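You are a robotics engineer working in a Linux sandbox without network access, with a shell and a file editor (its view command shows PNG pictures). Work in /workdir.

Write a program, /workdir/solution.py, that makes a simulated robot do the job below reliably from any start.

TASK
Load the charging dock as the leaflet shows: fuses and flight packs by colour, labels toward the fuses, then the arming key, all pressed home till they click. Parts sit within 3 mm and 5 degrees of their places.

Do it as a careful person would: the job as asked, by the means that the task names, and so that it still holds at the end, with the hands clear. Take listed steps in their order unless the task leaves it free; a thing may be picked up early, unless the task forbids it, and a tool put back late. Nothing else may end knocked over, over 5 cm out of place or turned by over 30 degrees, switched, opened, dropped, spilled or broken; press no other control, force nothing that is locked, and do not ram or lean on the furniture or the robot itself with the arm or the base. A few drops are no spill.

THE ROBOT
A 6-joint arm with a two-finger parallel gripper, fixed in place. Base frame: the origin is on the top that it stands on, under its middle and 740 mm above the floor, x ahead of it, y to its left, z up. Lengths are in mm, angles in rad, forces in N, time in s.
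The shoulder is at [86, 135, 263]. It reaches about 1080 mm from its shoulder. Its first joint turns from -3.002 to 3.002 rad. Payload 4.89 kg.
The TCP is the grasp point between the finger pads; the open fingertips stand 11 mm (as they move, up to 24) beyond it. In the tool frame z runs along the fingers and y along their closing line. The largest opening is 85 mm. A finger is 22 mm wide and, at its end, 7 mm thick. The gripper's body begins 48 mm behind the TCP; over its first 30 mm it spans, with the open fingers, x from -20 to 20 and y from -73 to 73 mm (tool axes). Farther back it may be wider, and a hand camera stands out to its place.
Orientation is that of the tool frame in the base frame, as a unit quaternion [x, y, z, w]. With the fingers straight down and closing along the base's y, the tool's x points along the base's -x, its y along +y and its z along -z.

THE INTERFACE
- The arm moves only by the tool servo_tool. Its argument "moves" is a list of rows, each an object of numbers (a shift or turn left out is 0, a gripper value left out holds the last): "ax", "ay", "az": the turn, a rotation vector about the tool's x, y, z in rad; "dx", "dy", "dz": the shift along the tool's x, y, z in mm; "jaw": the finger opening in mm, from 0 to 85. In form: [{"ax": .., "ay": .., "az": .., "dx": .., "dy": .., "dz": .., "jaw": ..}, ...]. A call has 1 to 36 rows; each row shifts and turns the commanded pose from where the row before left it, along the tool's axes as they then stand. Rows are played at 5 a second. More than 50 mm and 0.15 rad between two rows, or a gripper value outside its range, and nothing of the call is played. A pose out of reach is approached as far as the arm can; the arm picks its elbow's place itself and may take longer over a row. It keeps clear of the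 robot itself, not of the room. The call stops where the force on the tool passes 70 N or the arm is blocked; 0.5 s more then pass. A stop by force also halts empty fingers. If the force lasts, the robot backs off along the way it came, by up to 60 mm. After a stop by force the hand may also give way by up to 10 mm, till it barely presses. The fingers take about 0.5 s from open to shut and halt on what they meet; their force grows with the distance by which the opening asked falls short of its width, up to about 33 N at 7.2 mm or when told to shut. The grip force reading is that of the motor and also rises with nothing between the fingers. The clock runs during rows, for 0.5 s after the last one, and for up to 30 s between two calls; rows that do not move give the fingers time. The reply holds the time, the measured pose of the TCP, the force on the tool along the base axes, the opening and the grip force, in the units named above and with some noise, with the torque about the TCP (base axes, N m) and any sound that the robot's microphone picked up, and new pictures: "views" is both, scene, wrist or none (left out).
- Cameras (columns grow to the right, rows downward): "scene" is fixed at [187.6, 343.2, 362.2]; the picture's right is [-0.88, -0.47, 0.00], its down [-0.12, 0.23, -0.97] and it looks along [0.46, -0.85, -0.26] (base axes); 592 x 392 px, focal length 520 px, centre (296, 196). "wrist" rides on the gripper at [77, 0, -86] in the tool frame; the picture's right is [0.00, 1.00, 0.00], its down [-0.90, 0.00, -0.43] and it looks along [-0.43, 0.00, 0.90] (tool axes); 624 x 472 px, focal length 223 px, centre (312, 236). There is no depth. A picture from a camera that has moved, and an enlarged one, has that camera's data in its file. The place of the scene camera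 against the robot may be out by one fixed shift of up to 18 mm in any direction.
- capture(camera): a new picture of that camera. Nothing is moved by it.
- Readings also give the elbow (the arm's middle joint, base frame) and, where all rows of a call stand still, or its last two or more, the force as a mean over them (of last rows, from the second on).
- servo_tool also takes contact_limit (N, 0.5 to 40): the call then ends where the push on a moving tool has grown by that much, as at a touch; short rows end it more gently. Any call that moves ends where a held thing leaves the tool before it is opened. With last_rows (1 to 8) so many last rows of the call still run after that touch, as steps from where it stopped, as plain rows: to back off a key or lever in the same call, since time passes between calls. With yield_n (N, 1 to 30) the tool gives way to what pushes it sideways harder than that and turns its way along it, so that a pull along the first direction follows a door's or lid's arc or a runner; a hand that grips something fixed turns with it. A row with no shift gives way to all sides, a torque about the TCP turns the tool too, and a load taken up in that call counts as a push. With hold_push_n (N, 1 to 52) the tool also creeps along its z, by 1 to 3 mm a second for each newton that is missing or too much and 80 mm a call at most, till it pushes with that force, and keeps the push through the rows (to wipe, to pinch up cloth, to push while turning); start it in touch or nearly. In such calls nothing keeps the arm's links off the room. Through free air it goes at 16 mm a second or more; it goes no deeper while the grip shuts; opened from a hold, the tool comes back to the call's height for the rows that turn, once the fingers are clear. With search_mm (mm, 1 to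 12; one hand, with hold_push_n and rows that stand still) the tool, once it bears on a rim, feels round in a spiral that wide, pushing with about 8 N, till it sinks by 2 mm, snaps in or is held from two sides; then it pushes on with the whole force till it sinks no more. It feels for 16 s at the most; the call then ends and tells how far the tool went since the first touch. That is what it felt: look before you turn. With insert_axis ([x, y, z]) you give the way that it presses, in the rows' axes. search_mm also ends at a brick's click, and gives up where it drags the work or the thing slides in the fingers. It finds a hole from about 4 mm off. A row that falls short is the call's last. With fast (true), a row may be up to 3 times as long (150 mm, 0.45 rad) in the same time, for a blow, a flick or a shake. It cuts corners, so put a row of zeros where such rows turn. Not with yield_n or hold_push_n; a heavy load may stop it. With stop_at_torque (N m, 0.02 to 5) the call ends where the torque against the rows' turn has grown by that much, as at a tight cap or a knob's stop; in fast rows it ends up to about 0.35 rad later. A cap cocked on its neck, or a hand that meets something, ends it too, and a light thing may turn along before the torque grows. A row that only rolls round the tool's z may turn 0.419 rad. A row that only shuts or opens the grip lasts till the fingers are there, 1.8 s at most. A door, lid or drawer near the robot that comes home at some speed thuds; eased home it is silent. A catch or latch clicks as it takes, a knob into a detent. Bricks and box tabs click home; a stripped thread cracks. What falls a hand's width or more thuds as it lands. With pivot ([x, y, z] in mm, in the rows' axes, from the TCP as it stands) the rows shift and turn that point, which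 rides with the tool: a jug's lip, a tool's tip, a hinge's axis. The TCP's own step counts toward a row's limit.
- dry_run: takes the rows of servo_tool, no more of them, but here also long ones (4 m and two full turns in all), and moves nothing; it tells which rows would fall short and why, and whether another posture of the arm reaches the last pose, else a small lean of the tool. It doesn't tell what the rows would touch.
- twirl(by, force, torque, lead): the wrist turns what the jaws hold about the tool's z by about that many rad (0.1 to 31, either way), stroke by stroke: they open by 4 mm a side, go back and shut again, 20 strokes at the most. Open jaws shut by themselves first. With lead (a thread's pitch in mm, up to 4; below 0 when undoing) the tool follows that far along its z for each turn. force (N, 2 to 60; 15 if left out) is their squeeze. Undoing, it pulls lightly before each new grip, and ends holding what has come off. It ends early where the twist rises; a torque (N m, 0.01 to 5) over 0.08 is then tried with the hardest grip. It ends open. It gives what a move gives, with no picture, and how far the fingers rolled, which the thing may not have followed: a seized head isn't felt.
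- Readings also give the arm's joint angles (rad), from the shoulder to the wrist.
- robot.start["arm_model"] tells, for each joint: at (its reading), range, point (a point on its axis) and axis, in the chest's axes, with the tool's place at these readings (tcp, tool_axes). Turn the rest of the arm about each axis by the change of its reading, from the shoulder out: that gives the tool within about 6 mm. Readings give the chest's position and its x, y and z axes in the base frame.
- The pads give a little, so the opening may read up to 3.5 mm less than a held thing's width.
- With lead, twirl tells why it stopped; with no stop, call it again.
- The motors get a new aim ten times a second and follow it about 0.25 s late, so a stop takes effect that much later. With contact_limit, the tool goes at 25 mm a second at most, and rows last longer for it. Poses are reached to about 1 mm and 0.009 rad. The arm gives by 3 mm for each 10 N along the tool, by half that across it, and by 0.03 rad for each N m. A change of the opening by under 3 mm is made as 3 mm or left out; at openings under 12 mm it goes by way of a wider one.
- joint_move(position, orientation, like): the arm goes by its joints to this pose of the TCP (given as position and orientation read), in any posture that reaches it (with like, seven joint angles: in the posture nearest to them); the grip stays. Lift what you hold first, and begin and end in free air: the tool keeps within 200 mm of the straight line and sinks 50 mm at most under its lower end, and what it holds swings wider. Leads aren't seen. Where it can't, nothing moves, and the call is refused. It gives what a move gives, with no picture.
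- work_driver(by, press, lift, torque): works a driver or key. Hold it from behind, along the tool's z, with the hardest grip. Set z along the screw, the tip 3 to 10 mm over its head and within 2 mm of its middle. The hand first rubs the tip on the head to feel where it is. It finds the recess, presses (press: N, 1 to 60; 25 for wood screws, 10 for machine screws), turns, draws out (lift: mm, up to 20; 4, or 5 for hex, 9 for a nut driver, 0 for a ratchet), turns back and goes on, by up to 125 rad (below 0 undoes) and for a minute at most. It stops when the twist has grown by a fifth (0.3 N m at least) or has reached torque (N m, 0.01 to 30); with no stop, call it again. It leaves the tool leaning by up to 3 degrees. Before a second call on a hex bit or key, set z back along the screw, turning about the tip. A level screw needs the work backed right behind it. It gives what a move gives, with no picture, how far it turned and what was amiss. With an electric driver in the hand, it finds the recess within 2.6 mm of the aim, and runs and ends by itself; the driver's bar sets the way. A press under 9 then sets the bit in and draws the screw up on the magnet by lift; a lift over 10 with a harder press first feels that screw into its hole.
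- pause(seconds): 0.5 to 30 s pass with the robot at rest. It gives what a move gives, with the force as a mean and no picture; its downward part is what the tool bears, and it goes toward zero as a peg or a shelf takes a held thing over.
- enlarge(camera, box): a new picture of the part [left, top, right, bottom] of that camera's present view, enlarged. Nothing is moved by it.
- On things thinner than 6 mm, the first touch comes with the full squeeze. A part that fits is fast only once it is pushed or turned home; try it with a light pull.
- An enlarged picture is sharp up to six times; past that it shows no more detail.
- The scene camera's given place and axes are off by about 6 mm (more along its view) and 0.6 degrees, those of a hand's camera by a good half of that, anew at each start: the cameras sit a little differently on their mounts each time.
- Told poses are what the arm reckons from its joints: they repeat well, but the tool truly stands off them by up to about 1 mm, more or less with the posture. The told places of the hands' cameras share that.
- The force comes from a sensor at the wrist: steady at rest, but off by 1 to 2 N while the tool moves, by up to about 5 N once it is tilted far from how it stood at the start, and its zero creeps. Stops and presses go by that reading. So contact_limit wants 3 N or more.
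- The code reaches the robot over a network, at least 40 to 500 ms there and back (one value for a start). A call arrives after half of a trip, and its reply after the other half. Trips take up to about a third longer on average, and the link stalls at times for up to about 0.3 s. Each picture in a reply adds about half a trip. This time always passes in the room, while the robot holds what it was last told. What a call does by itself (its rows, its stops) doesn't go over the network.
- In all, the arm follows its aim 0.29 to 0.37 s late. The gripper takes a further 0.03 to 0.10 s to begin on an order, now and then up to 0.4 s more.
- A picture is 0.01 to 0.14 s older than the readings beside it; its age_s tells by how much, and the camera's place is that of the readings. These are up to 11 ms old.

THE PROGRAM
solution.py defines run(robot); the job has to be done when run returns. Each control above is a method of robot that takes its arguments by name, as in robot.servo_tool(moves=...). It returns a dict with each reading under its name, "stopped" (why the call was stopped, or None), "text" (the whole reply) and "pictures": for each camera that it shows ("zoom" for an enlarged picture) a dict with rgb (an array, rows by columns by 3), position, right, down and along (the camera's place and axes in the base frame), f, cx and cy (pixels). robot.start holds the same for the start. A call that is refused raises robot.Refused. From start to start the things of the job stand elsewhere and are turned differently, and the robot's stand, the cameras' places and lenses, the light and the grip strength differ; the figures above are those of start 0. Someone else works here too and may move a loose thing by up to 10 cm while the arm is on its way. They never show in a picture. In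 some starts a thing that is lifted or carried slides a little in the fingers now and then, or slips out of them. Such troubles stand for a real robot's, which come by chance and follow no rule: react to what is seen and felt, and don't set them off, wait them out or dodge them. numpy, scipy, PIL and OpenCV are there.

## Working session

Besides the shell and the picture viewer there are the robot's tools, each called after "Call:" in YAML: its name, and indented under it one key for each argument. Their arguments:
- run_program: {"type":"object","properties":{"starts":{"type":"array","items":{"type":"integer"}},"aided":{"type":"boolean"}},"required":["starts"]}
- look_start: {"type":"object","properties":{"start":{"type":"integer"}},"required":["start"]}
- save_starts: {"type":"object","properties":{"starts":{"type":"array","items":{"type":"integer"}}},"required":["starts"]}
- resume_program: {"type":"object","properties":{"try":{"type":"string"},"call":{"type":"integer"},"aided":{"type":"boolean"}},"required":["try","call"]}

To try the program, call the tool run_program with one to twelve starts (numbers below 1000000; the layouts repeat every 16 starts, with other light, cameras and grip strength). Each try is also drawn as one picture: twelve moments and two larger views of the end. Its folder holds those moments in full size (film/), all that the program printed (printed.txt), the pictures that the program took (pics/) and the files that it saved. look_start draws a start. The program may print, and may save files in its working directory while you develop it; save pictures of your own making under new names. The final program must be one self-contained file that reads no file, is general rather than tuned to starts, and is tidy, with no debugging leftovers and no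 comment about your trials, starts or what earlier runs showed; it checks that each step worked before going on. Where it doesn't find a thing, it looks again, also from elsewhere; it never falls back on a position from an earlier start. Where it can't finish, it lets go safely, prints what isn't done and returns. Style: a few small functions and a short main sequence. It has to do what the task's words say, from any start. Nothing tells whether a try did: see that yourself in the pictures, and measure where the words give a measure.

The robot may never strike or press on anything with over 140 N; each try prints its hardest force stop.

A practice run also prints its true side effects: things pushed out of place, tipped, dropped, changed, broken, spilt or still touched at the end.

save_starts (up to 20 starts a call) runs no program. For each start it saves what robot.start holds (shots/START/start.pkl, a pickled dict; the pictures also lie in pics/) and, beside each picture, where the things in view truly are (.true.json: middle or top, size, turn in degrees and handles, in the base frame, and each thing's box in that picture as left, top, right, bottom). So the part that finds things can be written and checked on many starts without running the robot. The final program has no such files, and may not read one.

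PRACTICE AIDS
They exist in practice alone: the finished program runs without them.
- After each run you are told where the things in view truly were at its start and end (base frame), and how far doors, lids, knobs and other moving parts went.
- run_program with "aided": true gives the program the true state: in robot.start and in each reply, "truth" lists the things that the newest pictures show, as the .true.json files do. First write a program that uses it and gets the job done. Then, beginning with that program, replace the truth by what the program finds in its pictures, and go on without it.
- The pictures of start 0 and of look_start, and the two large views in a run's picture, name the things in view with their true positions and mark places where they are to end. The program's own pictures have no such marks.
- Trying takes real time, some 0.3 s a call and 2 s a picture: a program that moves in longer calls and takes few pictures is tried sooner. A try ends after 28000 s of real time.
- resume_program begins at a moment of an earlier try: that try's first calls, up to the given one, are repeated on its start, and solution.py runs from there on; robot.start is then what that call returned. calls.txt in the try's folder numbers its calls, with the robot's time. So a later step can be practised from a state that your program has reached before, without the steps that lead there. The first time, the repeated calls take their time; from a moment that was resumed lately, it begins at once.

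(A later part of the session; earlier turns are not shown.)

```bash
cd /workdir && ls -la . src dev && cat src/a_geometry.py
```

```text
.:
total 56
drwxr-xr-x  9 agent agent  4096 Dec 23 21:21 .
drwxr-xr-x 22 root  root   4096 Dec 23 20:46 ..
drwxr-xr-x  2 agent agent  4096 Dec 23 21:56 dev
drwxr-xr-x  2 agent agent  4096 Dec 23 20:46 pics
drwxr-xr-x 27 agent agent  4096 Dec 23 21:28 runs
drwxr-xr-x 18 agent agent  4096 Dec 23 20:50 shots
-rw-r--r--  1 agent agent 17775 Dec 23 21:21 solution.py
drwxr-xr-x  2 agent agent  4096 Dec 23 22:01 src
drwxr-xr-x  3 agent agent  4096 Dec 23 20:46 start0
drwxr-xr-x  2 agent agent  4096 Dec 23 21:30 v

dev:
total 2468
drwxr-xr-x 2 agent agent    4096 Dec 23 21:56 .
drwxr-xr-x 9 agent agent    4096 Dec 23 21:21 ..
-rw-r--r-- 1 agent agent    1537 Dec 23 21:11 a2.py
-rw-r--r-- 1 agent agent   30814 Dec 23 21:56 all.py
-rw-r--r-- 1 agent agent    1695 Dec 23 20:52 base.py
-rw-r--r-- 1 agent agent 2386712 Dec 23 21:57 bm.npy
-rw-r--r-- 1 agent agent    2714 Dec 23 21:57 boards.pkl
-rw-r--r-- 1 agent agent    1150 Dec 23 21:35 c1.py
-rw-r--r-- 1 agent agent     779 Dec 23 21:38 c2.py
-rw-r--r-- 1 agent agent    4858 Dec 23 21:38 cal.pkl
-rw-r--r-- 1 agent agent    2623 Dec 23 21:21 collect.py
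-rw-r--r-- 1 agent agent     880 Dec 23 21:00 d1.py
-rw-r--r-- 1 agent agent    2900 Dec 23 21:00 d2.py
-rw-r--r-- 1 agent agent    1735 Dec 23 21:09 d3.py
-rw-r--r-- 1 agent agent     512 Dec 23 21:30 data.py
-rw-r--r-- 1 agent agent     866 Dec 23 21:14 e1.py
-rw-r--r-- 1 agent agent    1655 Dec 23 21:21 fake.py
-rw-r--r-- 1 agent agent    1113 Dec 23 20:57 h1.py
-rw-r--r-- 1 agent agent     442 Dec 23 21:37 lib.py
-rw-r--r-- 1 agent agent     878 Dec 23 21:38 t1.py
-rw-r--r-- 1 agent agent    1279 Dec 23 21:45 t2.py
-rw-r--r-- 1 agent agent    1429 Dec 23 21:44 t3.py
-rw-r--r-- 1 agent agent    1350 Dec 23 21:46 t4.py
-rw-r--r-- 1 agent agent    1673 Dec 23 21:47 t5.py
-rw-r--r-- 1 agent agent    1778 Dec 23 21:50 t6.py
-rw-r--r-- 1 agent agent    2539 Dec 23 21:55 t7.py
-rw-r--r-- 1 agent agent     471 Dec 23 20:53 tile.py

src:
total 56
drwxr-xr-x 2 agent agent  4096 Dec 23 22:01 .
drwxr-xr-x 9 agent agent  4096 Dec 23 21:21 ..
-rw-r--r-- 1 agent agent  8024 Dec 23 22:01 a_geometry.py
-rw-r--r-- 1 agent agent 16929 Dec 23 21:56 b_vision.py
-rw-r--r-- 1 agent agent  6401 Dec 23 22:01 c_arm.py
-rw-r--r-- 1 agent agent  9231 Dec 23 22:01 d_plan.py
"""Load the charging dock: six fuses, six flight packs, then the arming key.

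Poses are 4x4 matrices in the base frame (mm). A part's own frame lies in the middle of its
coloured body and is parallel to the dock's frame once the part is home. The dock's frame lies
in the middle of its top: x runs from channel 1 to the key, y from the fuses to the packs.
"""
from dataclasses import dataclass
from functools import lru_cache, partial
from itertools import product

import cv2
import numpy as np
from scipy import ndimage
from scipy.optimize import least_squares, minimize
from scipy.spatial.distance import cdist
from scipy.spatial.transform import Rotation

X, Y, UP = np.eye(3)

# The arm and the hand.
SHOULDER = np.array([60.0, 0.0, 263.0])
UPPER_ARM, FOREARM, SIDE_STEP, WRIST_STEP, TOOL_LENGTH = 425.0, 392.0, 134.0, 100.0, 242.0
ROLL_LIMIT = 2.95
PAD_HALF_WIDTH = 11.0
CAMERA = np.array([[0, -0.9029, -0.4299, 77], [1, 0, 0, 0], [0, -0.4299, 0.9029, -86], [0, 0, 0, 1]])

# The dock and the fuse board.
COLOURS = ("blue", "red", "yellow")
DOCK_HALF, DOCK_HEIGHT = np.array([130.0, 62.0]), 36.0
CHANNEL_X = -105.4 + 36.0 * np.arange(6)
KEY_X, SOCKET_Y, BAY_Y = 111.6, -32.0, 26.0
PATCHES = np.array([[x, -7.0, 13.6, 14.1] for x in CHANNEL_X] + [[KEY_X, -3.0, 10.05, 8.05]])
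SOCKET_HALF, SOCKET_HEIGHT = np.array([11.5, 4.75]), 8.0
PACK_THICKNESS, EDGE_RADIUS = {"blue": 19.0, "red": 15.0, "yellow": 23.0}, 0.7
BOARD_HALF, BOARD_HEIGHT = np.array([80.0, 55.0]), 8.0
HOLDERS = list(product((-55.0, 0.0, 55.0), (-30.0, 30.0)))


class Trouble(Exception):
    """A step did not work out."""


# ---------------------------------------------------------------- geometry

def unit(v):
    return v / np.linalg.norm(v, axis=-1, keepdims=True)


def turn(axis, angle):
    return Rotation.from_rotvec(np.asarray(axis) * np.asarray(angle)[..., None]).as_matrix()


def pose(axes=np.eye(3), place=(0, 0, 0)):
    axes, place = np.asarray(axes), np.asarray(place)
    result = np.zeros(np.broadcast_shapes(axes.shape[:-2], place.shape[:-1]) + (4, 4))
    result[..., :3, :3], result[..., :3, 3], result[..., 3, 3] = axes, place, 1
    return result


def nudge(change):
    """A small shift (mm) and turn (hundredths of a rad) as a pose."""
    return pose(cv2.Rodrigues(np.asarray(change[3:6], float) / 100)[0], change[:3])


def carry(frame, points):
    """Points of a frame (or of a stack of frames) in the outer frame."""
    return np.asarray(points) @ np.swapaxes(frame[..., :3, :3], -1, -2) + frame[..., None, :3, 3]


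def raised(frame, height):
    return pose(frame[..., :3, :3], frame[..., :3, 3] + np.asarray(height)[..., None] * UP)


def angle_between(a, b):
    trace = (a[..., :3, :3] * b[..., :3, :3]).sum((-1, -2))
    return np.arccos(np.clip((trace - 1) / 2, -1, 1))


def corners(low, high):
    return np.array(list(product(*zip(low, high))), float)


def lattice(low, high, step):
    ticks = [np.linspace(a, b, int(np.ceil(abs(b - a) / step)) + 1) for a, b in zip(low, high)]
    return np.stack(np.meshgrid(*ticks, indexing="ij"), -1).reshape(-1, len(ticks))


def outward(point):
    """The level direction from the robot to a point."""
    return unit((point - SHOULDER) * [1, 1, 0])


# ---------------------------------------------------------------- the robot's shape

def fingertip(width):
    """How far the fingertips stand beyond the TCP at this opening."""
    return np.sqrt(57.15 ** 2 - (width / 2 - 5.3) ** 2) - 32.7


def hand_points(width):
    """Points on the hand's outline in the tool frame; the upper ones keep a margin."""
    finger = [lattice((-11, 0, 0), (11, 7, 0), 3.5), lattice((-11, 0, -6.5), (11, 13.3, -6.5), 5.5)]
    finger += [lattice((x, 0, -3), (x, 7, -3), 7) for x in (-11, 11)]
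    for back, half, out in ((11, 11, 13.3), (17, 11, 13.3), (24, 16, 15), (33, 18, 33), (45, 21, 39),
                            (60, 23, 52), (78, 24, 66)):
        finger.append(lattice((-half, 0, -back), (half, min(out, 78 - width / 2), -back), 12))
    finger = np.vstack(finger) + [0, width / 2, fingertip(width)]
    ring = 46 * turn(UP, np.arange(12) * np.pi / 6)[:, :, 0]
    return np.vstack([finger, finger * [1, -1, 1], *(ring - UP * z for z in range(75, 310, 33)),
                      lattice((-56, -24, -130), (-56, 24, -76), 14),
                      lattice((60, -21, -86), (60, 21, -86), 14), lattice((73, -21, -78), (73, 21, -78), 14),
                      lattice((86, -21, -72), (86, 21, -72), 14), lattice((96, -21, -85), (96, 21, -85), 14),
                      lattice((107, -21, -98), (107, 21, -98), 14)])


def wrist_axes(place, along):
    """The wrist's middle, the normal of the arm's plane and the fifth joint's axis."""
    wrist = place - TOOL_LENGTH * along
    offset = wrist - SHOULDER
    radius = np.maximum(np.hypot(offset[..., 0], offset[..., 1]), SIDE_STEP)
    heading = np.arctan2(offset[..., 1], offset[..., 0]) - np.arcsin(SIDE_STEP / radius)
    normal = np.stack([-np.sin(heading), np.cos(heading), 0 * heading], -1)
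    return wrist, normal, unit(np.cross(along, normal))


def roll_of(tools):
    """The last joint's angle at these tool poses."""
    fifth = wrist_axes(tools[..., :3, 3], tools[..., :3, 2])[2]
    return np.arctan2((fifth * tools[..., :3, 1]).sum(-1), -(fifth * tools[..., :3, 0]).sum(-1))


def tool_pose(place, along, roll):
    """The tool pose with its fingers along a direction and the last joint at an angle."""
    x_axis = (turn(along, roll) @ -wrist_axes(place, along)[2][..., None])[..., 0]
    return pose(np.stack([x_axis, np.cross(along, x_axis), along], -1), place)


def arm_shape(tools):
    """Whether the tool poses are in reach, and points under the wrist and the forearm."""
    wrist, normal, fifth = wrist_axes(tools[..., :3, 3], tools[..., :3, 2])
    second = wrist - WRIST_STEP * fifth
    first = second - SIDE_STEP * normal
    span = np.linalg.norm(first - SHOULDER, axis=-1)
    in_reach = (span < 0.992 * (UPPER_ARM + FOREARM)) & (span > 300) & (abs(roll_of(tools)) < ROLL_LIMIT)
    back = unit(SHOULDER - first)
    joints = np.stack([second, (first + second) / 2, first, first - 25 * normal, first + 110 * back], -2)
    underside = np.array([[0, 0, -60], [52, 0, -40], [-52, 0, -40], [0, 52, -40], [0, -52, -40]])
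    return in_reach, (joints[..., None, :] + underside).reshape(span.shape + (-1, 3))


class Relief:
    """A map of how high things stand, with one cell to a square millimetre."""
    SIZE = 1400

    def __init__(self, origin, heights):
        self.origin, self.heights, self.widened = origin, heights, {0: heights}

    def at(self, points, margin=0):
        """The greatest height within a margin around each point."""
        if margin not in self.widened:
            self.widened[margin] = cv2.dilate(self.heights, disc(margin))
        cells = np.clip(np.rint(points[..., :2] - self.origin), 0, self.SIZE - 1).astype(np.intp)
        return self.widened[margin][cells[..., 1], cells[..., 0]]

    def add(self, points):
        """Enter the convex body around these points."""
        inside = cover(points, self.origin, self.heights.shape)
        self.heights[inside] = np.maximum(self.heights[inside], points[:, 2].max())

    def depth(self, points, margin=0):
        return (self.at(points, margin) - points[..., 2]).max(-1)

    def lift_needed(self, tools, width, margin=0):
        """How far each tool pose has to rise to be clear; infinite where it is out of reach."""
        in_reach, links = arm_shape(tools)
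        lift = np.maximum(self.depth(carry(tools, hand_points(width)), margin), self.depth(links))
        return np.where(in_reach, lift, np.inf)


def disc(radius):
    return cv2.getStructuringElement(cv2.MORPH_ELLIPSE, (2 * radius + 1, 2 * radius + 1))


def cover(points, origin, shape):
    """The cells of a map that lie under the convex body around these points."""
    inside = np.zeros(shape, np.uint8)
    cv2.fillConvexPoly(inside, cv2.convexHull(np.int32((points[:, :2] - origin) * 16)), 1, shift=4)
    return inside > 0
```

```bash
cd /workdir && cat src/b_vision.py
```

```text
# ---------------------------------------------------------------- pictures

def tint(rgb, colour):
    """How strongly each pixel has this colour: about 0.6 on a part, 0 on anything grey."""
    r, g, b = np.moveaxis(rgb, -1, 0)
    top = np.maximum(np.maximum(r, g), b) + 20
    if colour == "blue":
        return np.minimum(b - r, 2 * (b - g)) / top
    if colour == "red":
        return (r - g - abs(g - b)) / top
    if colour == "green":
        return 1.2 * np.minimum(g - r, 2 * (g - b)) / top
    warmth = (np.minimum(r, g) - b) / top
    if colour == "wood":
        return np.clip(warmth / 0.16, 0, 1)
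    redness = np.maximum((r - g) / top, np.where(top > 250, 0.16, 0.03))
    return np.maximum(1.55 * warmth - 2 * redness, 0)


class View:
    """A picture with its camera's pose, corrected by the error found for the camera's mount."""

    def __init__(self, picture, white, mount=np.zeros(6)):
        left, _, right = np.linalg.svd(np.column_stack([picture[k] for k in ("right", "down", "along")]))
        self.told = pose(left @ right, picture["position"])
        self.f, self.centre = picture["f"], np.array([picture["cx"], picture["cy"]]) - 0.5
        self.rgb = cv2.GaussianBlur(picture["rgb"].astype(np.float32), (0, 0), 0.6) / np.float32(white)
        self.tint = lru_cache(None)(partial(tint, self.rgb))
        self.correct(mount)

    def correct(self, mount):
        self.frame = self.told @ nudge(mount)
        self.place = self.frame[:3, 3]

    def blobs(self, colour):
        """The middles and the areas of the spots of this colour."""
        _, _, stats, middles = cv2.connectedComponentsWithStats(np.uint8(self.tint(colour) > 0.2))
        keep = stats[1:, cv2.CC_STAT_AREA] >= 5
        return middles[1:][keep], stats[1:, cv2.CC_STAT_AREA][keep]

    def project(self, points):
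        local = (points - self.place) @ self.frame[:3, :3]
        return self.centre + self.f * local[..., :2] / np.maximum(local[..., 2:], 1.0)

    def rays(self, pixels):
        """The rays through these pixels, each one unit deep."""
        flat = (pixels - self.centre) / self.f
        return np.concatenate([flat, np.ones_like(flat[..., :1])], -1) @ self.frame[:3, :3].T

    def on_level(self, pixels, height):
        rays = self.rays(pixels)
        return self.place + rays * (height - self.place[2]) / np.minimum(rays[..., 2:], -1e-3)

    def pixel_size(self, point):
        return (point - self.place) @ self.frame[:3, 2] / self.f

    def sample(self, image, points, outside=0.0):
        """A one-channel image's values at these points."""
        pixels = self.project(points)
        return ndimage.map_coordinates(image, [pixels[..., 1], pixels[..., 0]], float, order=1, cval=outside)


def white_of(picture):
    """The camera's colour cast, from the greyish pixels of a picture."""
    rgb = picture["rgb"].reshape(-1, 3).astype(float)
    top = rgb.max(1)
    greys = rgb[(top - rgb.min(1) < 0.22 * top) & (top > 60) & (top < 245)]
    return np.median(greys / greys.mean(1, keepdims=True), 0) if len(greys) else np.ones(3)


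# ---------------------------------------------------------------- finding the dock

def level_pose(x, y, z, heading):
    return pose(turn(UP, heading), np.stack([x, y, z], -1))


def dock_in(view, height=DOCK_HEIGHT, slack=170):
    """The dock's frame and its channels' colours, if the picture shows its whole row of patches."""
    ends = view.on_level(view.blobs("green")[0], view.place[2] - 1) - view.place
    others = np.vstack([view.blobs(colour)[0] for colour in COLOURS])
    others = view.on_level(others, view.place[2] - 1) - view.place
    guesses = []
    for step in PATCHES[6, :2] - PATCHES[:6, :2]:
        span = (ends[:, None] - others).reshape(-1, 3)
        scale = np.linalg.norm(step) / (np.linalg.norm(span, axis=1, keepdims=True) + 1e-9)
        end = view.place + np.repeat(ends, len(others), axis=0) * scale
        heading = np.arctan2(span[:, 1], span[:, 0]) - np.arctan2(step[1], step[0])
        frames = level_pose(*end.T, heading) @ pose(place=[*-PATCHES[6, :2], 0])
        guesses.append(frames[abs(end[:, 2] - height) < slack])
    guesses = np.concatenate(guesses)
    if not len(guesses):
        return None
    spots = PATCHES[:, None, :2] + PATCHES[:, None, 2:] * lattice((-0.65, -0.65), (0.65, 0.65), 0.65)
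    spots = carry(guesses, np.pad(spots.reshape(-1, 2), ((0, 0), (0, 1)))).reshape(-1, 7, 9, 3)
    tints = np.stack([view.sample(view.tint(c), spots).mean(-1) for c in COLOURS + ("green",)], -1)
    fit = np.column_stack([tints[:, :6, :3].max(-1), tints[:, 6, 3]])
    best = (fit.mean(1) + fit.min(1)).argmax()
    if fit[best].min() < 0.12 or fit[best].mean() < 0.25:
        return None
    return guesses[best], [COLOURS[i] for i in tints[best, :6, :3].argmax(-1)]


def patch_edges(view, dock, slack=14):
    """Pixels on the patches' edges, with the points and normals in the dock's frame that they match."""
    chroma = view.rgb.max(-1) - view.rgb.min(-1)
    points, normals = [], []
    for patch, side, share in product(PATCHES, (X, -X, Y, -Y), (-0.6, -0.2, 0.2, 0.6)):
        points.append([*patch[:2] + patch[2:] * (side + share * np.cross(UP, side))[:2], 0])
        normals.append(side)
    points, normals = np.array(points), np.array(normals)

    def across(spots):
        return view.sample(chroma, carry(dock, spots), np.nan)

    shifts = lattice((-slack, -slack, 0), (slack, slack, 0), 1)[:, None]
    contrast = np.nan_to_num(across(shifts + points - 1.5 * normals) - across(shifts + points + 1.5 * normals))
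    middle = points + shifts[np.clip(contrast, -40, 40).sum(1).argmax()]
    profile = across(middle[:, None] + normals[:, None] * np.linspace(-3, 3, 25)[:, None])
    inner, outer = profile[:, :5].max(1), profile[:, -3:].mean(1)
    with np.errstate(invalid="ignore", divide="ignore"):
        level = (profile - outer[:, None]) / (inner - outer)[:, None]
        last = 24 - (level[:, ::-1] > 0.5).argmax(1).clip(1, 24)
        before, after = np.take_along_axis(level, np.column_stack([last, last + 1]), 1).T
        offset = (last + (before - 0.5) / (before - after)) / 4 - 3
        good = (inner > 35) & (outer < 0.3 * inner) & (abs(offset) < 2)
    return view.project(carry(dock, (middle + normals * offset[:, None])[good])), points[good], normals[good]


def fit_dock(views, edges, dock, mount=None):
    """The dock's frame that best explains the edges, and each picture's typical miss in mm.

    Given a first guess for the error of the camera's mount, it fits that as well."""
    def misses(values):
        frame = level_pose(*values[:4])
        for view in views if mount is not None else ():
            view.correct(values[4:])
        return [((view.on_level(pixels, values[2]) - carry(frame, points)) * (normals @ frame[:3, :3].T)).sum(1)
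                for view, (pixels, points, normals) in zip(views, edges)]

    def cost(values):
        prior = 0.1 * (values[4:] / [4, 4, 4, 0.6, 0.6, 0.6]) if mount is not None else []
        return np.concatenate([*misses(values), prior])

    first = [*dock[:3, 3], np.arctan2(dock[1, 0], dock[0, 0]), *(() if mount is None else mount)]
    values = least_squares(cost, first, loss="soft_l1", f_scale=0.2, x_scale="jac").x
    return level_pose(*values[:4]), values[4:], [np.median(abs(m)) if len(m) > 20 else np.inf for m in misses(values)]


# ---------------------------------------------------------------- finding the parts

SIGNS = corners(-np.ones(3), np.ones(3))
RESTS = np.stack([np.eye(3), turn(X, np.pi / 2), turn(Y, np.pi / 2)])


@dataclass(eq=False)
class Part:
    kind: str
    colour: str
    frame: np.ndarray

    @property
    def half(self):
        """Half the size of the coloured body."""
        if self.kind == "pack":
            return np.array([PACK_THICKNESS[self.colour] / 2, 15.0, 25.0])
        return np.array([9.45, 2.5, 6.15] if self.kind == "fuse" else [5.0, 10.4, 13.9])

    @property
    def bounds(self):
        """The corners of the whole part: with a fuse's blades, a pack's cap or the key's ring."""
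        below, above = {"fuse": (7, 0), "pack": (0, 8), "key": (0, 14)}[self.kind]
        return -self.half - below * UP, self.half + above * UP

    @property
    def place(self):
        return self.frame[:3, 3]


def sightings(views, colour, table):
    """Places near the table where spots of a colour line up, as (place, size, pictures), best first."""
    spots = [(i, view.place, view.rays(middle), np.sqrt(area) / view.f)
             for i, view in enumerate(views) for middle, area in zip(*view.blobs(colour))]
    spots = [spot for spot in spots if unit(spot[2])[2] < -0.4]
    if not spots:
        return
    owner, origin, ray, angle = map(np.array, zip(*spots))
    depth = (table + np.arange(2, 50, 3) - origin[:, 2:]) / ray[:, 2:]
    size = angle * depth[:, 4] / np.sqrt(np.linalg.norm(ray, axis=1))
    places = (origin[:, None] + depth[..., None] * ray[:, None]).reshape(-1, 3)
    along = places @ unit(ray).T - (origin * unit(ray)).sum(1)
    miss = cdist(places, origin, "sqeuclidean") - along ** 2
    votes = np.maximum(1 - miss / (2 + 0.35 * np.minimum(size, 40)) ** 2, 0)
    while True:
        per_view = np.stack([votes[:, owner == i].max(1, initial=0) for i in range(len(views))], 1)
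        best = per_view.sum(1).argmax()
        if per_view[best].sum() < 1.7:
            return
        used = votes[best] > 0
        yield places[best], np.percentile(size[used], 75), [views[i] for i in set(owner[used])]
        votes[:, used] = 0


def outline(view, part):
    """Planes through the camera that touch the part's coloured spot, as rows of (normal, camera)."""
    reach, step = 1.35 * np.linalg.norm(part.half) + 6, 0.25
    ray = part.place - view.place
    side = unit(np.cross(ray, view.frame[:3, 1]))
    axes = np.stack([side, np.cross(unit(ray), side)])
    ticks = np.arange(-reach, reach, step)
    window = np.stack(np.meshgrid(ticks, ticks), -1)
    image = view.sample(view.tint(part.colour), part.place + window @ axes)
    core = np.linalg.norm(window, axis=-1) < 0.55 * np.linalg.norm(part.half)
    if (image[core] > 0.2).sum() * step ** 2 < 12:
        return np.zeros((0, 6))
    labels = ndimage.label(image > 0.15)[0]
    spot = window[np.isin(labels, labels[core & (labels > 0)])]
    outwards = turn(UP, np.arange(24) * np.pi / 12)[:, :2, 0]
    extent = (spot @ outwards.T).max(0) + step / 3
    normals = unit(outwards @ axes - extent[:, None] * ray / (ray @ ray))
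    return np.hstack([normals, np.tile(view.place, (24, 1))])


def overhang(part, frames, planes):
    """How far the part's coloured body, at each of these poses, reaches beyond each plane.

    A face that is seen at a flat angle may lose its colour, so it hardly counts."""
    normals = planes[:, :3] @ frames[..., :3, :3]
    cameras = (planes[:, 3:] - frames[..., None, :3, 3]) @ frames[..., :3, :3]
    reach = normals @ (SIGNS * (part.half - EDGE_RADIUS)).T + EDGE_RADIUS - (normals * cameras).sum(-1)[..., None]
    facing = (cameras[..., None, :] * SIGNS - part.half) / np.linalg.norm(cameras, axis=-1)[..., None, None]
    if part.kind == "pack":
        facing[..., SIGNS[:, 2] > 0, 2] = -1
        facing[..., 1] *= 0.7
    facing = facing.max(-1)
    whole = np.where(facing > 0, reach, -30).max(-1)
    sure = np.where(facing > (0.3 if part.kind == "pack" else 0.55), reach, -30).max(-1)
    return 0.6 * np.clip(0, sure, whole) + 0.4 * np.minimum(whole, 1.0)


def misfit(errors):
    return np.minimum(abs(errors), 2.0).mean(-1)


def refine(part, planes, free):
    """The part's pose that fits the planes best, with these of its six freedoms, and the misfit in mm."""
    def moved(values):
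        change = nudge(np.eye(6)[:, free] @ values)
        return pose(change[:3, :3] @ part.frame[:3, :3], part.place + change[:3, 3])

    values = least_squares(lambda v: overhang(part, moved(v), planes), np.zeros(len(free)),
                           loss="cauchy", f_scale=0.3, ftol=1e-4).x
    return moved(values), misfit(overhang(part, moved(values), planes))


def fit_part(part, views):
    """Set the part's pose from its outlines in the pictures; gives the misfit in mm."""
    planes = np.vstack([outline(view, part) for view in views])
    if len(planes) < 48:
        return np.inf
    frames = pose((turn(UP, np.arange(24) * np.pi / 12)[:, None] @ RESTS).reshape(-1, 3, 3), part.place)
    for _ in range(6):
        errors = overhang(part, frames, planes)
        weighted = planes[:, :3].T / (1 + abs(errors))[:, None]
        frames[:, :3, 3] -= np.linalg.solve(weighted @ planes[:, :3], weighted @ errors[..., None])[..., 0]
    scores = misfit(overhang(part, frames, planes)).reshape(24, 3)
    level, tilted = [], []
    for rest in range(3):
        trial = Part(part.kind, part.colour, frames[3 * scores[:, rest].argmin() + rest])
        level.append(refine(trial, planes, [0, 1, 2, 5]))
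        tilted.append(refine(trial, planes, range(6)))
    level, tilted = (min(fits, key=lambda fit: fit[1]) for fits in (level, tilted))
    part.frame, score = tilted if tilted[1] < 0.75 * level[1] - 0.04 else level
    return score


def marks(part, view):
    """How well a picture shows the blades, the ring, or the cap and label where the part's pose has them."""
    def colours(low, high):
        points = carry(part.frame, lattice(low, high, 1.5))
        return np.array([view.sample(view.rgb[..., i], points).mean() for i in range(3)])

    if part.kind == "key":
        return tint(colours((0, -2, 24), (0, 2, 26)), "red")
    if part.kind == "fuse":
        edges = [((x, 0, -12), (x, 0, -8), X) for x in (-7.25, -2.25, 2.25, 7.25)]
        edges += [((x - 1.5, 0, -13), (x + 1.5, 0, -13), UP) for x in (-4.75, 4.75)]
        steps = []
        for start, end, across in edges:
            profile = np.array([colours(start + d * across, end + d * across) for d in np.linspace(-1.2, 1.2, 9)])
            steps.append(abs(profile[2:] - profile[:-2]).max() / (profile.max() + 20))
        return 10 * np.mean(sorted(steps)[:3])
    facing = max(-unit(view.place - part.place) @ part.frame[:3, 1] - 0.2, 0)
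    label = facing * (0.17 - tint(colours((-3, -15, -10), (3, -15, 10)), part.colour))
    return 10 * label - colours((-4, -8, 29), (4, 8, 31)).max() / 100


def orient(part, views, ground):
    """Of the four poses that give the same outline, choose the one that its marks and its footing show."""
    def score(frame):
        trial = Part(part.kind, part.colour, frame)
        gap = abs(carry(frame, corners(*trial.bounds))[:, 2].min() - ground) * (abs(frame[2, 2]) > 0.8)
        return np.mean([marks(trial, view) for view in views]) - max(gap - 3, 0)

    part.frame = max((part.frame @ pose(turn(axis, np.pi)) for axis in (0 * X, X, Y, UP)), key=score)


def board_in(views, middle, table):
    """The frame of the wooden fuse board's top, or None."""
    ticks = np.arange(-400, 400, 3.0)
    flat = np.stack(np.meshgrid(ticks, ticks), -1)
    cells = np.dstack([flat + middle[:2], np.full(flat.shape[:2], table + BOARD_HEIGHT)])
    woods = [np.where(np.arange(len(view.rgb))[:, None] < view.centre[1] + 20, view.tint("wood"), np.nan)
             for view in views]
    layers = np.array([view.sample(wood, cells, np.nan) for view, wood in zip(views, woods)])
    mosaic = np.nansum(layers, 0) / np.maximum(np.isfinite(layers).sum(0), 1)
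    window = lattice((-111, -111), (111, 111), 3).reshape(75, 75, 2)[..., ::-1]
    found = []
    for heading in np.arange(0, np.pi, 0.06):
        beyond = (abs(window @ turn(UP, heading)[:2, :2]) - BOARD_HALF).max(-1)
        inside, around = beyond < 0, (beyond > 2) & (beyond < 12)
        match = cv2.filter2D(mosaic, -1, inside / inside.sum() - around / around.sum())
        found.append((match.max(), *cells.reshape(-1, 3)[match.argmax(), :2], heading))
    score, *first = max(found)
    if score < 0.35:
        return None
    normals = np.repeat([X, -X, Y, -Y], 25, axis=0)
    rim = (normals + np.cross(UP, normals) * np.tile(np.linspace(-0.9, 0.9, 25), 4)[:, None]) * [*BOARD_HALF, 0]

    def contrast(values, width):
        frame = level_pose(*values[:2], table + BOARD_HEIGHT, values[2] / 60)
        points, outwards = carry(frame, rim), normals @ frame[:3, :3].T
        return sum(np.nansum((((points - view.place) * outwards).sum(1) > 0) *
                             (view.sample(wood, points - width * outwards, np.nan) -
                              view.sample(wood, points + width * outwards, np.nan)))
                   for view, wood in zip(views, woods))

    values = np.array(first) * [1, 1, 60]
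    for width in (3.0, 1.0):
        values = minimize(lambda v: -contrast(v, width), values, method="Nelder-Mead",
                          options={"initial_simplex": values + 2 * np.eye(4, 3), "xatol": 0.05, "fatol": 1}).x
    return level_pose(*values[:2], table + BOARD_HEIGHT, values[2] / 60)
```

```bash
cd /workdir && cat src/c_arm.py src/d_plan.py
```

```text
# ---------------------------------------------------------------- moving and looking

class Arm:
    """Sends moves, and keeps the latest readings and what is known about the hand's camera."""

    def __init__(self, robot):
        self.robot, self.mount, self.clicks = robot, np.zeros(6), 0
        self.whites = [white_of(robot.start["pictures"]["wrist"])]
        self.note(robot.start)

    def note(self, reply):
        self.tool = pose(Rotation.from_quat(reply["orientation"]).as_matrix(), reply["position"])
        self.width, self.force = reply["width"], np.array(reply["contact_force"])
        self.clicks += "click" in str(reply.get("heard", ""))
        self.stopped = reply["stopped"]

    def follow(self, legs, jaw=None, rest=0, **options):
        """Go straight through (pose, step) legs, then rest for some rows. True if nothing stopped the move."""
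        at, rows = self.tool, []
        for goal, step in legs:
            shift = goal[:3, 3] - at[:3, 3]
            spin = Rotation.from_matrix(at[:3, :3].T @ goal[:3, :3]).as_rotvec()
            count = int(max(np.linalg.norm(shift) / step, np.linalg.norm(spin) / 0.147)) + 1
            for _ in range(count):
                values = np.concatenate([shift @ at[:3, :3], spin]) / count
                at = at @ pose(turn(values[3:], 1.0), values[:3])
                rows.append(dict(zip(("dx", "dy", "dz", "ax", "ay", "az"), values.tolist())))
        rows += [{"dz": 0.0} for _ in range(rest)]
        if jaw is not None:
            rows[0]["jaw"] = float(jaw)
        for first in range(0, len(rows), 36):
            self.note(self.robot.servo_tool(moves=rows[first:first + 36], **options))
            if self.stopped:
                return False
        return True

    def gap_to(self, goal):
        return np.linalg.norm(goal[:3, 3] - self.tool[:3, 3]) + 200 * angle_between(goal, self.tool)

    def grip(self, width):
        self.note(self.robot.servo_tool(moves=[{"jaw": float(width)}]))

    def picture(self, target=None, span=None):
        """The hand camera's whole view, or a window about a span wide around a point."""
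        if target is None:
            picture = self.robot.capture(camera="wrist")["pictures"]["wrist"]
            self.whites.append(white_of(picture))
        else:
            lens = self.robot.start["pictures"]["wrist"]
            size = np.array(lens["rgb"].shape[1::-1], float)
            local = carry(np.linalg.inv(self.tool @ CAMERA @ nudge(self.mount)), target)[0]
            half = size / 2 * np.clip(lens["f"] * span / local[2] / size[1], 1 / 6, 0.9)
            middle = np.clip([lens["cx"], lens["cy"]] + lens["f"] * local[:2] / local[2], half, size - half)
            box = [*(middle - half).tolist(), *(middle + half).tolist()]
            picture = self.robot.enlarge(camera="wrist", box=box)["pictures"]["zoom"]
        return View(picture, np.median(self.whites, 0), self.mount)


def sweep(start, goal):
    """Tool poses from one pose to another, turning the last joint the way that its range allows."""
    for count in range(1, 120):
        share = np.linspace(0, 1, count + 1)
        blend = start + share[:, None, None] * (goal - start)
        path = tool_pose(blend[:, :3, 3], unit(blend[:, :3, 2]), np.interp(share, (0, 1), (roll_of(start), roll_of(goal))))
        if angle_between(path[1:], path[:-1]).max() < 0.14 and np.linalg.norm(path[1, :3, 3] - path[0, :3, 3]) < 40:
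            break
    return path


def crossing(start, goal, relief, shape):
    """A level path from over one pose to over another, that is in reach and keeps the shape clear."""
    path = sweep(start, goal)
    for _ in range(40):
        in_reach, links = arm_shape(path)
        lift = np.maximum(relief.depth(carry(path, shape), 12), relief.depth(links)) + 10
        path[:, 2, 3] = max((path[:, 2, 3] + np.maximum(lift, 0)).max(), start[2, 3])
        far = ~arm_shape(path)[0]
        far[[0, -1]] = False
        if not far.any():
            break
        path[far, :3, 3] -= 5 * outward(path[far, :3, 3])
    return path


def travel(arm, goal, relief, jaw=None, load=np.zeros((0, 3))):
    """Go up, across above everything and straight down to the goal, with a load's points in the tool frame."""
    shape = np.vstack([hand_points(max(arm.width, jaw or 0)), hand_points(min(arm.width, jaw or 85)), load])
    for _ in range(3):
        path = crossing(arm.tool, goal, relief, shape)
        legs = [(path[0], 20)] * int(path[0, 2, 3] > arm.tool[2, 3] + 1) + [(step, 49) for step in path[1:]]
        arm.follow(legs + [(goal, 20)] * int(path[-1, 2, 3] > goal[2, 3] + 1), jaw, rest=2)
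        if len(load) and arm.width < 2:
            raise Trouble("the part fell from the fingers")
        if arm.gap_to(goal) < 8:
            return
    raise Trouble(f"the arm did not get to its place ({arm.stopped})")


def slanted(heading, slant):
    """The direction that leans from the vertical toward a heading."""
    return np.stack([np.sin(slant) * np.cos(heading), np.sin(slant) * np.sin(heading), np.cos(slant + 0 * heading)], -1)


def dome(slants, count):
    return np.vstack([UP, *(slanted(np.arange(count) * 2 * np.pi / count, slant) for slant in slants)])


def viewpoint(relief, targets, side, distance, like):
    """A tool pose, turned much like a given one, whose camera sees the targets from about this side."""
    middle = targets.mean(0)
    sides = dome((0.25, 0.45, 0.65, 0.85, 1.05), 18)
    along = np.repeat(-dome((0.25, 0.5, 0.75), 12), 21, axis=0)
    for side in [side, *sides[np.argsort(-sides @ side)]]:
        if relief.depth(middle + np.arange(12, distance, 3)[:, None] * side) > 0:
            continue
        place = middle + distance * side
        axes = tool_pose(place + 86 * along, along, np.resize(np.linspace(-2.6, 2.6, 21), len(along)))[:, :3, :3]
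        axes = np.concatenate([[like[:3, :3]], axes])
        x, y, z = np.moveaxis((targets - place) @ (axes @ CAMERA[:3, :3]), -1, 0)
        axes = axes[((abs(x) < z) & (y > -0.75 * z) & (y < 0.03 * z)).all(1)]
        tools = pose(axes, place - axes @ CAMERA[:3, 3])
        tools = tools[(relief.lift_needed(tools, 85, 12) < -12) & arm_shape(raised(tools, 60))[0]]
        if len(tools):
            return tools[(abs(roll_of(tools) - roll_of(like)) + angle_between(tools, like) + tools[:, 2, 2]).argmin()]
    raise Trouble("there is no place to look from")


# ---------------------------------------------------------------- the bench and what stands on it

@dataclass(eq=False)
class Slot:
    """A place in the dock, with the part that has been pressed home there."""
    kind: str
    channel: int
    colour: str
    filled: bool = False

    def part(self, dock):
        """The part as it is to sit."""
        part = Part(self.kind, self.colour, dock)
        x = KEY_X if self.kind == "key" else CHANNEL_X[self.channel]
        y, rim = (SOCKET_Y, SOCKET_HEIGHT) if self.kind == "fuse" else (BAY_Y, 0)
        part.frame = dock @ pose(place=[x, y, rim - DEPTH[self.kind] - part.bounds[0][2]])
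        return part

    def __str__(self):
        return "the arming key" if self.kind == "key" else f"the {self.colour} {self.kind} of channel {self.channel + 1}"


class Bench:
    """What is known of the table: the dock, the fuse board, the loose parts and the room between them."""

    def __init__(self, dock, colours):
        self.dock, self.front, self.board, self.loose = dock, None, None, []
        self.table = dock[2, 3] - DOCK_HEIGHT
        self.origin = dock[:2, 3] - Relief.SIZE / 2
        self.stands = np.zeros((0, 3))
        self.slots = [Slot(kind, i, colour) for kind in ("fuse", "pack") for i, colour in enumerate(colours)]
        self.slots.append(Slot("key", 6, "green"))

    def fixtures(self):
        """The corners of the dock, the board and their sockets."""
        def block(frame, middle, half, top):
            return carry(frame, corners([*np.subtract(middle, half), top], [*np.add(middle, half), top]))

        blocks = [block(self.dock, (0, 0), DOCK_HALF, 0)]
        blocks += [block(self.dock, (x, SOCKET_Y), SOCKET_HALF, SOCKET_HEIGHT) for x in CHANNEL_X]
        if self.board is not None:
            blocks += [block(self.board, (0, 0), BOARD_HALF, 0)]
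            blocks += [block(self.board, middle, SOCKET_HALF, SOCKET_HEIGHT) for middle in HOLDERS]
        return blocks

    def floor(self):
        """The cells that are known to be table: those between the things that stand or stood on it."""
        return cover(np.vstack([self.stands, *self.fixtures()]), self.origin, (Relief.SIZE, Relief.SIZE))

    def relief(self, without=None):
        """The heights of all things. The ground rises away from them, to the leaflet's height behind the dock."""
        floor = np.uint8(self.floor())
        x, y = np.ogrid[:Relief.SIZE, :Relief.SIZE][::-1] + (self.origin - self.dock[:2, 3])[:, None, None].tolist() if False else self.grid()
        ahead = x * self.front[0] + y * self.front[1]
        near = cv2.distanceTransform(1 - floor, cv2.DIST_L2, 5)
        behind = 2 * (-ahead - DOCK_HALF[1] - 3)
        for stand in self.stands[(self.stands - self.dock[:3, 3]) @ self.front < 0] - self.dock[:3, 3]:
            behind = np.minimum(behind, 2 * (np.hypot(x - stand[0], y - stand[1]) - 45))
        relief = Relief(self.origin, np.float32(self.table + np.maximum(np.clip(2 * (near - 45), 0, 55), behind)))
        for block in self.fixtures():
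            relief.add(block)
        for part in self.loose + [slot.part(self.dock) for slot in self.slots if slot.filled]:
            if part is not without:
                relief.add(carry(part.frame, corners(*part.bounds)))
        return relief

    def grid(self):
        """The map's cells as x and y from the dock's middle."""
        x, y = np.arange(Relief.SIZE, dtype=np.float32) + np.float32(self.origin - self.dock[:2, 3])[:, None]
        return x[None, :], y[:, None]


# ---------------------------------------------------------------- choosing grasps

@dataclass
class Grasps:
    """Tool poses in a part's frame, with the part's width, the opening to come with, and what each costs."""
    tools: np.ndarray
    widths: np.ndarray
    openings: np.ndarray
    costs: np.ndarray

    def __getitem__(self, which):
        return Grasps(self.tools[which], self.widths[which], self.openings[which], self.costs[which])

    def best(self, count):
        order = np.argsort(self.costs)[:count]
        return self[order[np.isfinite(self.costs[order])]]


def pad_area(part, axis, tools, width):
    """The share of the part's gripped side that lies under the pad, for tool poses in the part's frame."""
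    low, high = part.bounds if part.kind == "pack" else (-part.half, part.half)
    share = (lattice((0, 0), (13, 13), 1) + 0.5) / 14
    face = np.insert(share, axis, 0.5, axis=1) * (high - low) + low
    x, _, z = np.moveaxis((face - tools[:, None, :3, 3]) @ tools[:, :3, :3], -1, 0)
    return ((abs(x) < PAD_HALF_WIDTH) & (z < fingertip(width))).mean(1)


def grasps_of(part, relief):
    """The ways to take the part where it lies."""
    low, high = part.bounds
    middle = carry(part.frame, (low + high) / 2)[0]
    top = carry(part.frame, corners(low, high))[:, 2].max()
    depths = {"fuse": (11, 8), "pack": (26, 20), "key": (30, 24)}[part.kind]
    lean, offset, depth = np.array(list(product(np.radians(np.arange(-60, 61, 5)), np.arange(-14, 15, 2), depths))).T
    found = []
    for axis, sign, play in product(range(3), (1, -1), (8, 4)):
        closing, width = sign * part.frame[:3, axis], high[axis] - low[axis]
        if abs(closing[2]) > 0.6 or width > 40:
            continue
        level = unit(np.cross(UP, closing))
        along = turn(closing, lean) @ np.cross(level, closing)
        tips = middle + offset[:, None] * level + ((top - depth - middle[2]) + PAD_HALF_WIDTH * abs(np.sin(lean)))[:, None] * np.cross(closing, level)
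        axes = np.stack([np.cross(closing, along), np.broadcast_to(closing, along.shape), along], -1)
        tools = pose(axes, tips - fingertip(width) * along)
        opening = max(width + play, 14)
        lift = np.maximum(relief.lift_needed(tools, opening, 1), relief.lift_needed(tools, width, 1)) + 0.7
        tools = tools[lift < 12]
        tools[:, :3, 3] += np.maximum(lift[lift < 12], 0)[:, None] * np.cross(closing, level)
        local = np.linalg.inv(part.frame) @ tools
        area = pad_area(part, axis, local, width)
        by_ends = part.kind == "fuse" and axis == 2
        costs = 1 / (area + 0.01) + 3 * (relief.lift_needed(tools, opening, 4) > 0) + (play < 8) + 4 * by_ends
        good = (area > (0.45 if by_ends else 0.16)) & arm_shape(raised(tools, 90))[0]
        costs += (1 + tools[:, 2, 2]) * 2 + 0.1 * abs(roll_of(tools))
        found.append((local[good], np.full(good.sum(), width), np.full(good.sum(), opening), costs[good]))
    return Grasps(*map(np.concatenate, zip(*found)))


def lifts_at(grasps, frames, relief, margin):
    """For each frame and grasp, how far the hand is from being clear while it holds the part and lets go."""
    lifts = np.zeros((len(frames), len(grasps.costs)))
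    for width in set(grasps.widths):
        tools = frames[:, None] @ grasps.tools[grasps.widths == width]
        lift = np.maximum(relief.lift_needed(tools, max(width + 4, 14), margin), relief.lift_needed(tools, width, margin))
        lifts[:, grasps.widths == width] = np.where(arm_shape(raised(tools, 70))[0], lift, np.inf)
    return lifts


def into_slot(grasps, seat, relief):
    """The grasps that can put a part into its seat, with what each then costs, and the seat's frame for each."""
    frames = seat.frame @ pose(turn(UP, np.array([0.0] if seat.kind == "pack" else [0.0, np.pi])))
    upright = -grasps.tools[:, 2, 2]
    grasps = grasps[upright > 0.7]
    fits = lifts_at(grasps, frames, relief, 0) < -0.8
    costs = grasps.costs + 8 * (1 - upright[upright > 0.7]) + 0.1 * abs(roll_of(frames[:, None] @ grasps.tools))
    costs = np.where(fits, costs + (lifts_at(grasps, frames, relief, 3) > 0), np.inf)
    return replace(grasps, costs=costs.min(0)), frames[costs.argmin(0)]


def resting_places(bench, relief, part, seat):
    """Free spots on the table for the part, best first, each as its frames for all headings."""
    free = bench.floor() & (relief.heights < bench.table + 1)
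    room = cv2.distanceTransform(np.uint8(free), cv2.DIST_L2, 5)[::12, ::12]
    spots = np.argwhere(room > 22)
    places = np.column_stack([12 * spots[:, ::-1] + bench.origin, np.full(len(spots), bench.table)])
    way = np.linalg.norm(places - part.place, axis=1) + np.linalg.norm(places - seat.place, axis=1)
    rests = turn(X, np.array([np.pi / 2, -np.pi / 2])) if part.kind == "fuse" else RESTS[:1]
    axes = (turn(UP, np.arange(24) * np.pi / 12)[:, None] @ rests).reshape(-1, 3, 3)
    height = part.half[1 if part.kind == "fuse" else 2]
    for place in places[np.argsort(way - 8 * np.minimum(room[tuple(spots.T)], 50))]:
        yield pose(axes, place + height * UP)


def by_way_of_table(bench, relief, part, seat, grasps):
    """A grasp and a resting frame from which the part can then be taken to its seat."""
    best, second = (np.inf, None, None), None
    bare = Relief(bench.origin, np.full_like(relief.heights, bench.table))
    for tried, frames in enumerate(resting_places(bench, relief, part, seat)):
        if tried > 60 or tried > 5 and best[1]:
            break
        if second is None:
            second = [into_slot(grasps_of(replace(part, frame=frame), bare), seat, relief)[0] for frame in frames[:2]]
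        ...
    return best[1:]
```

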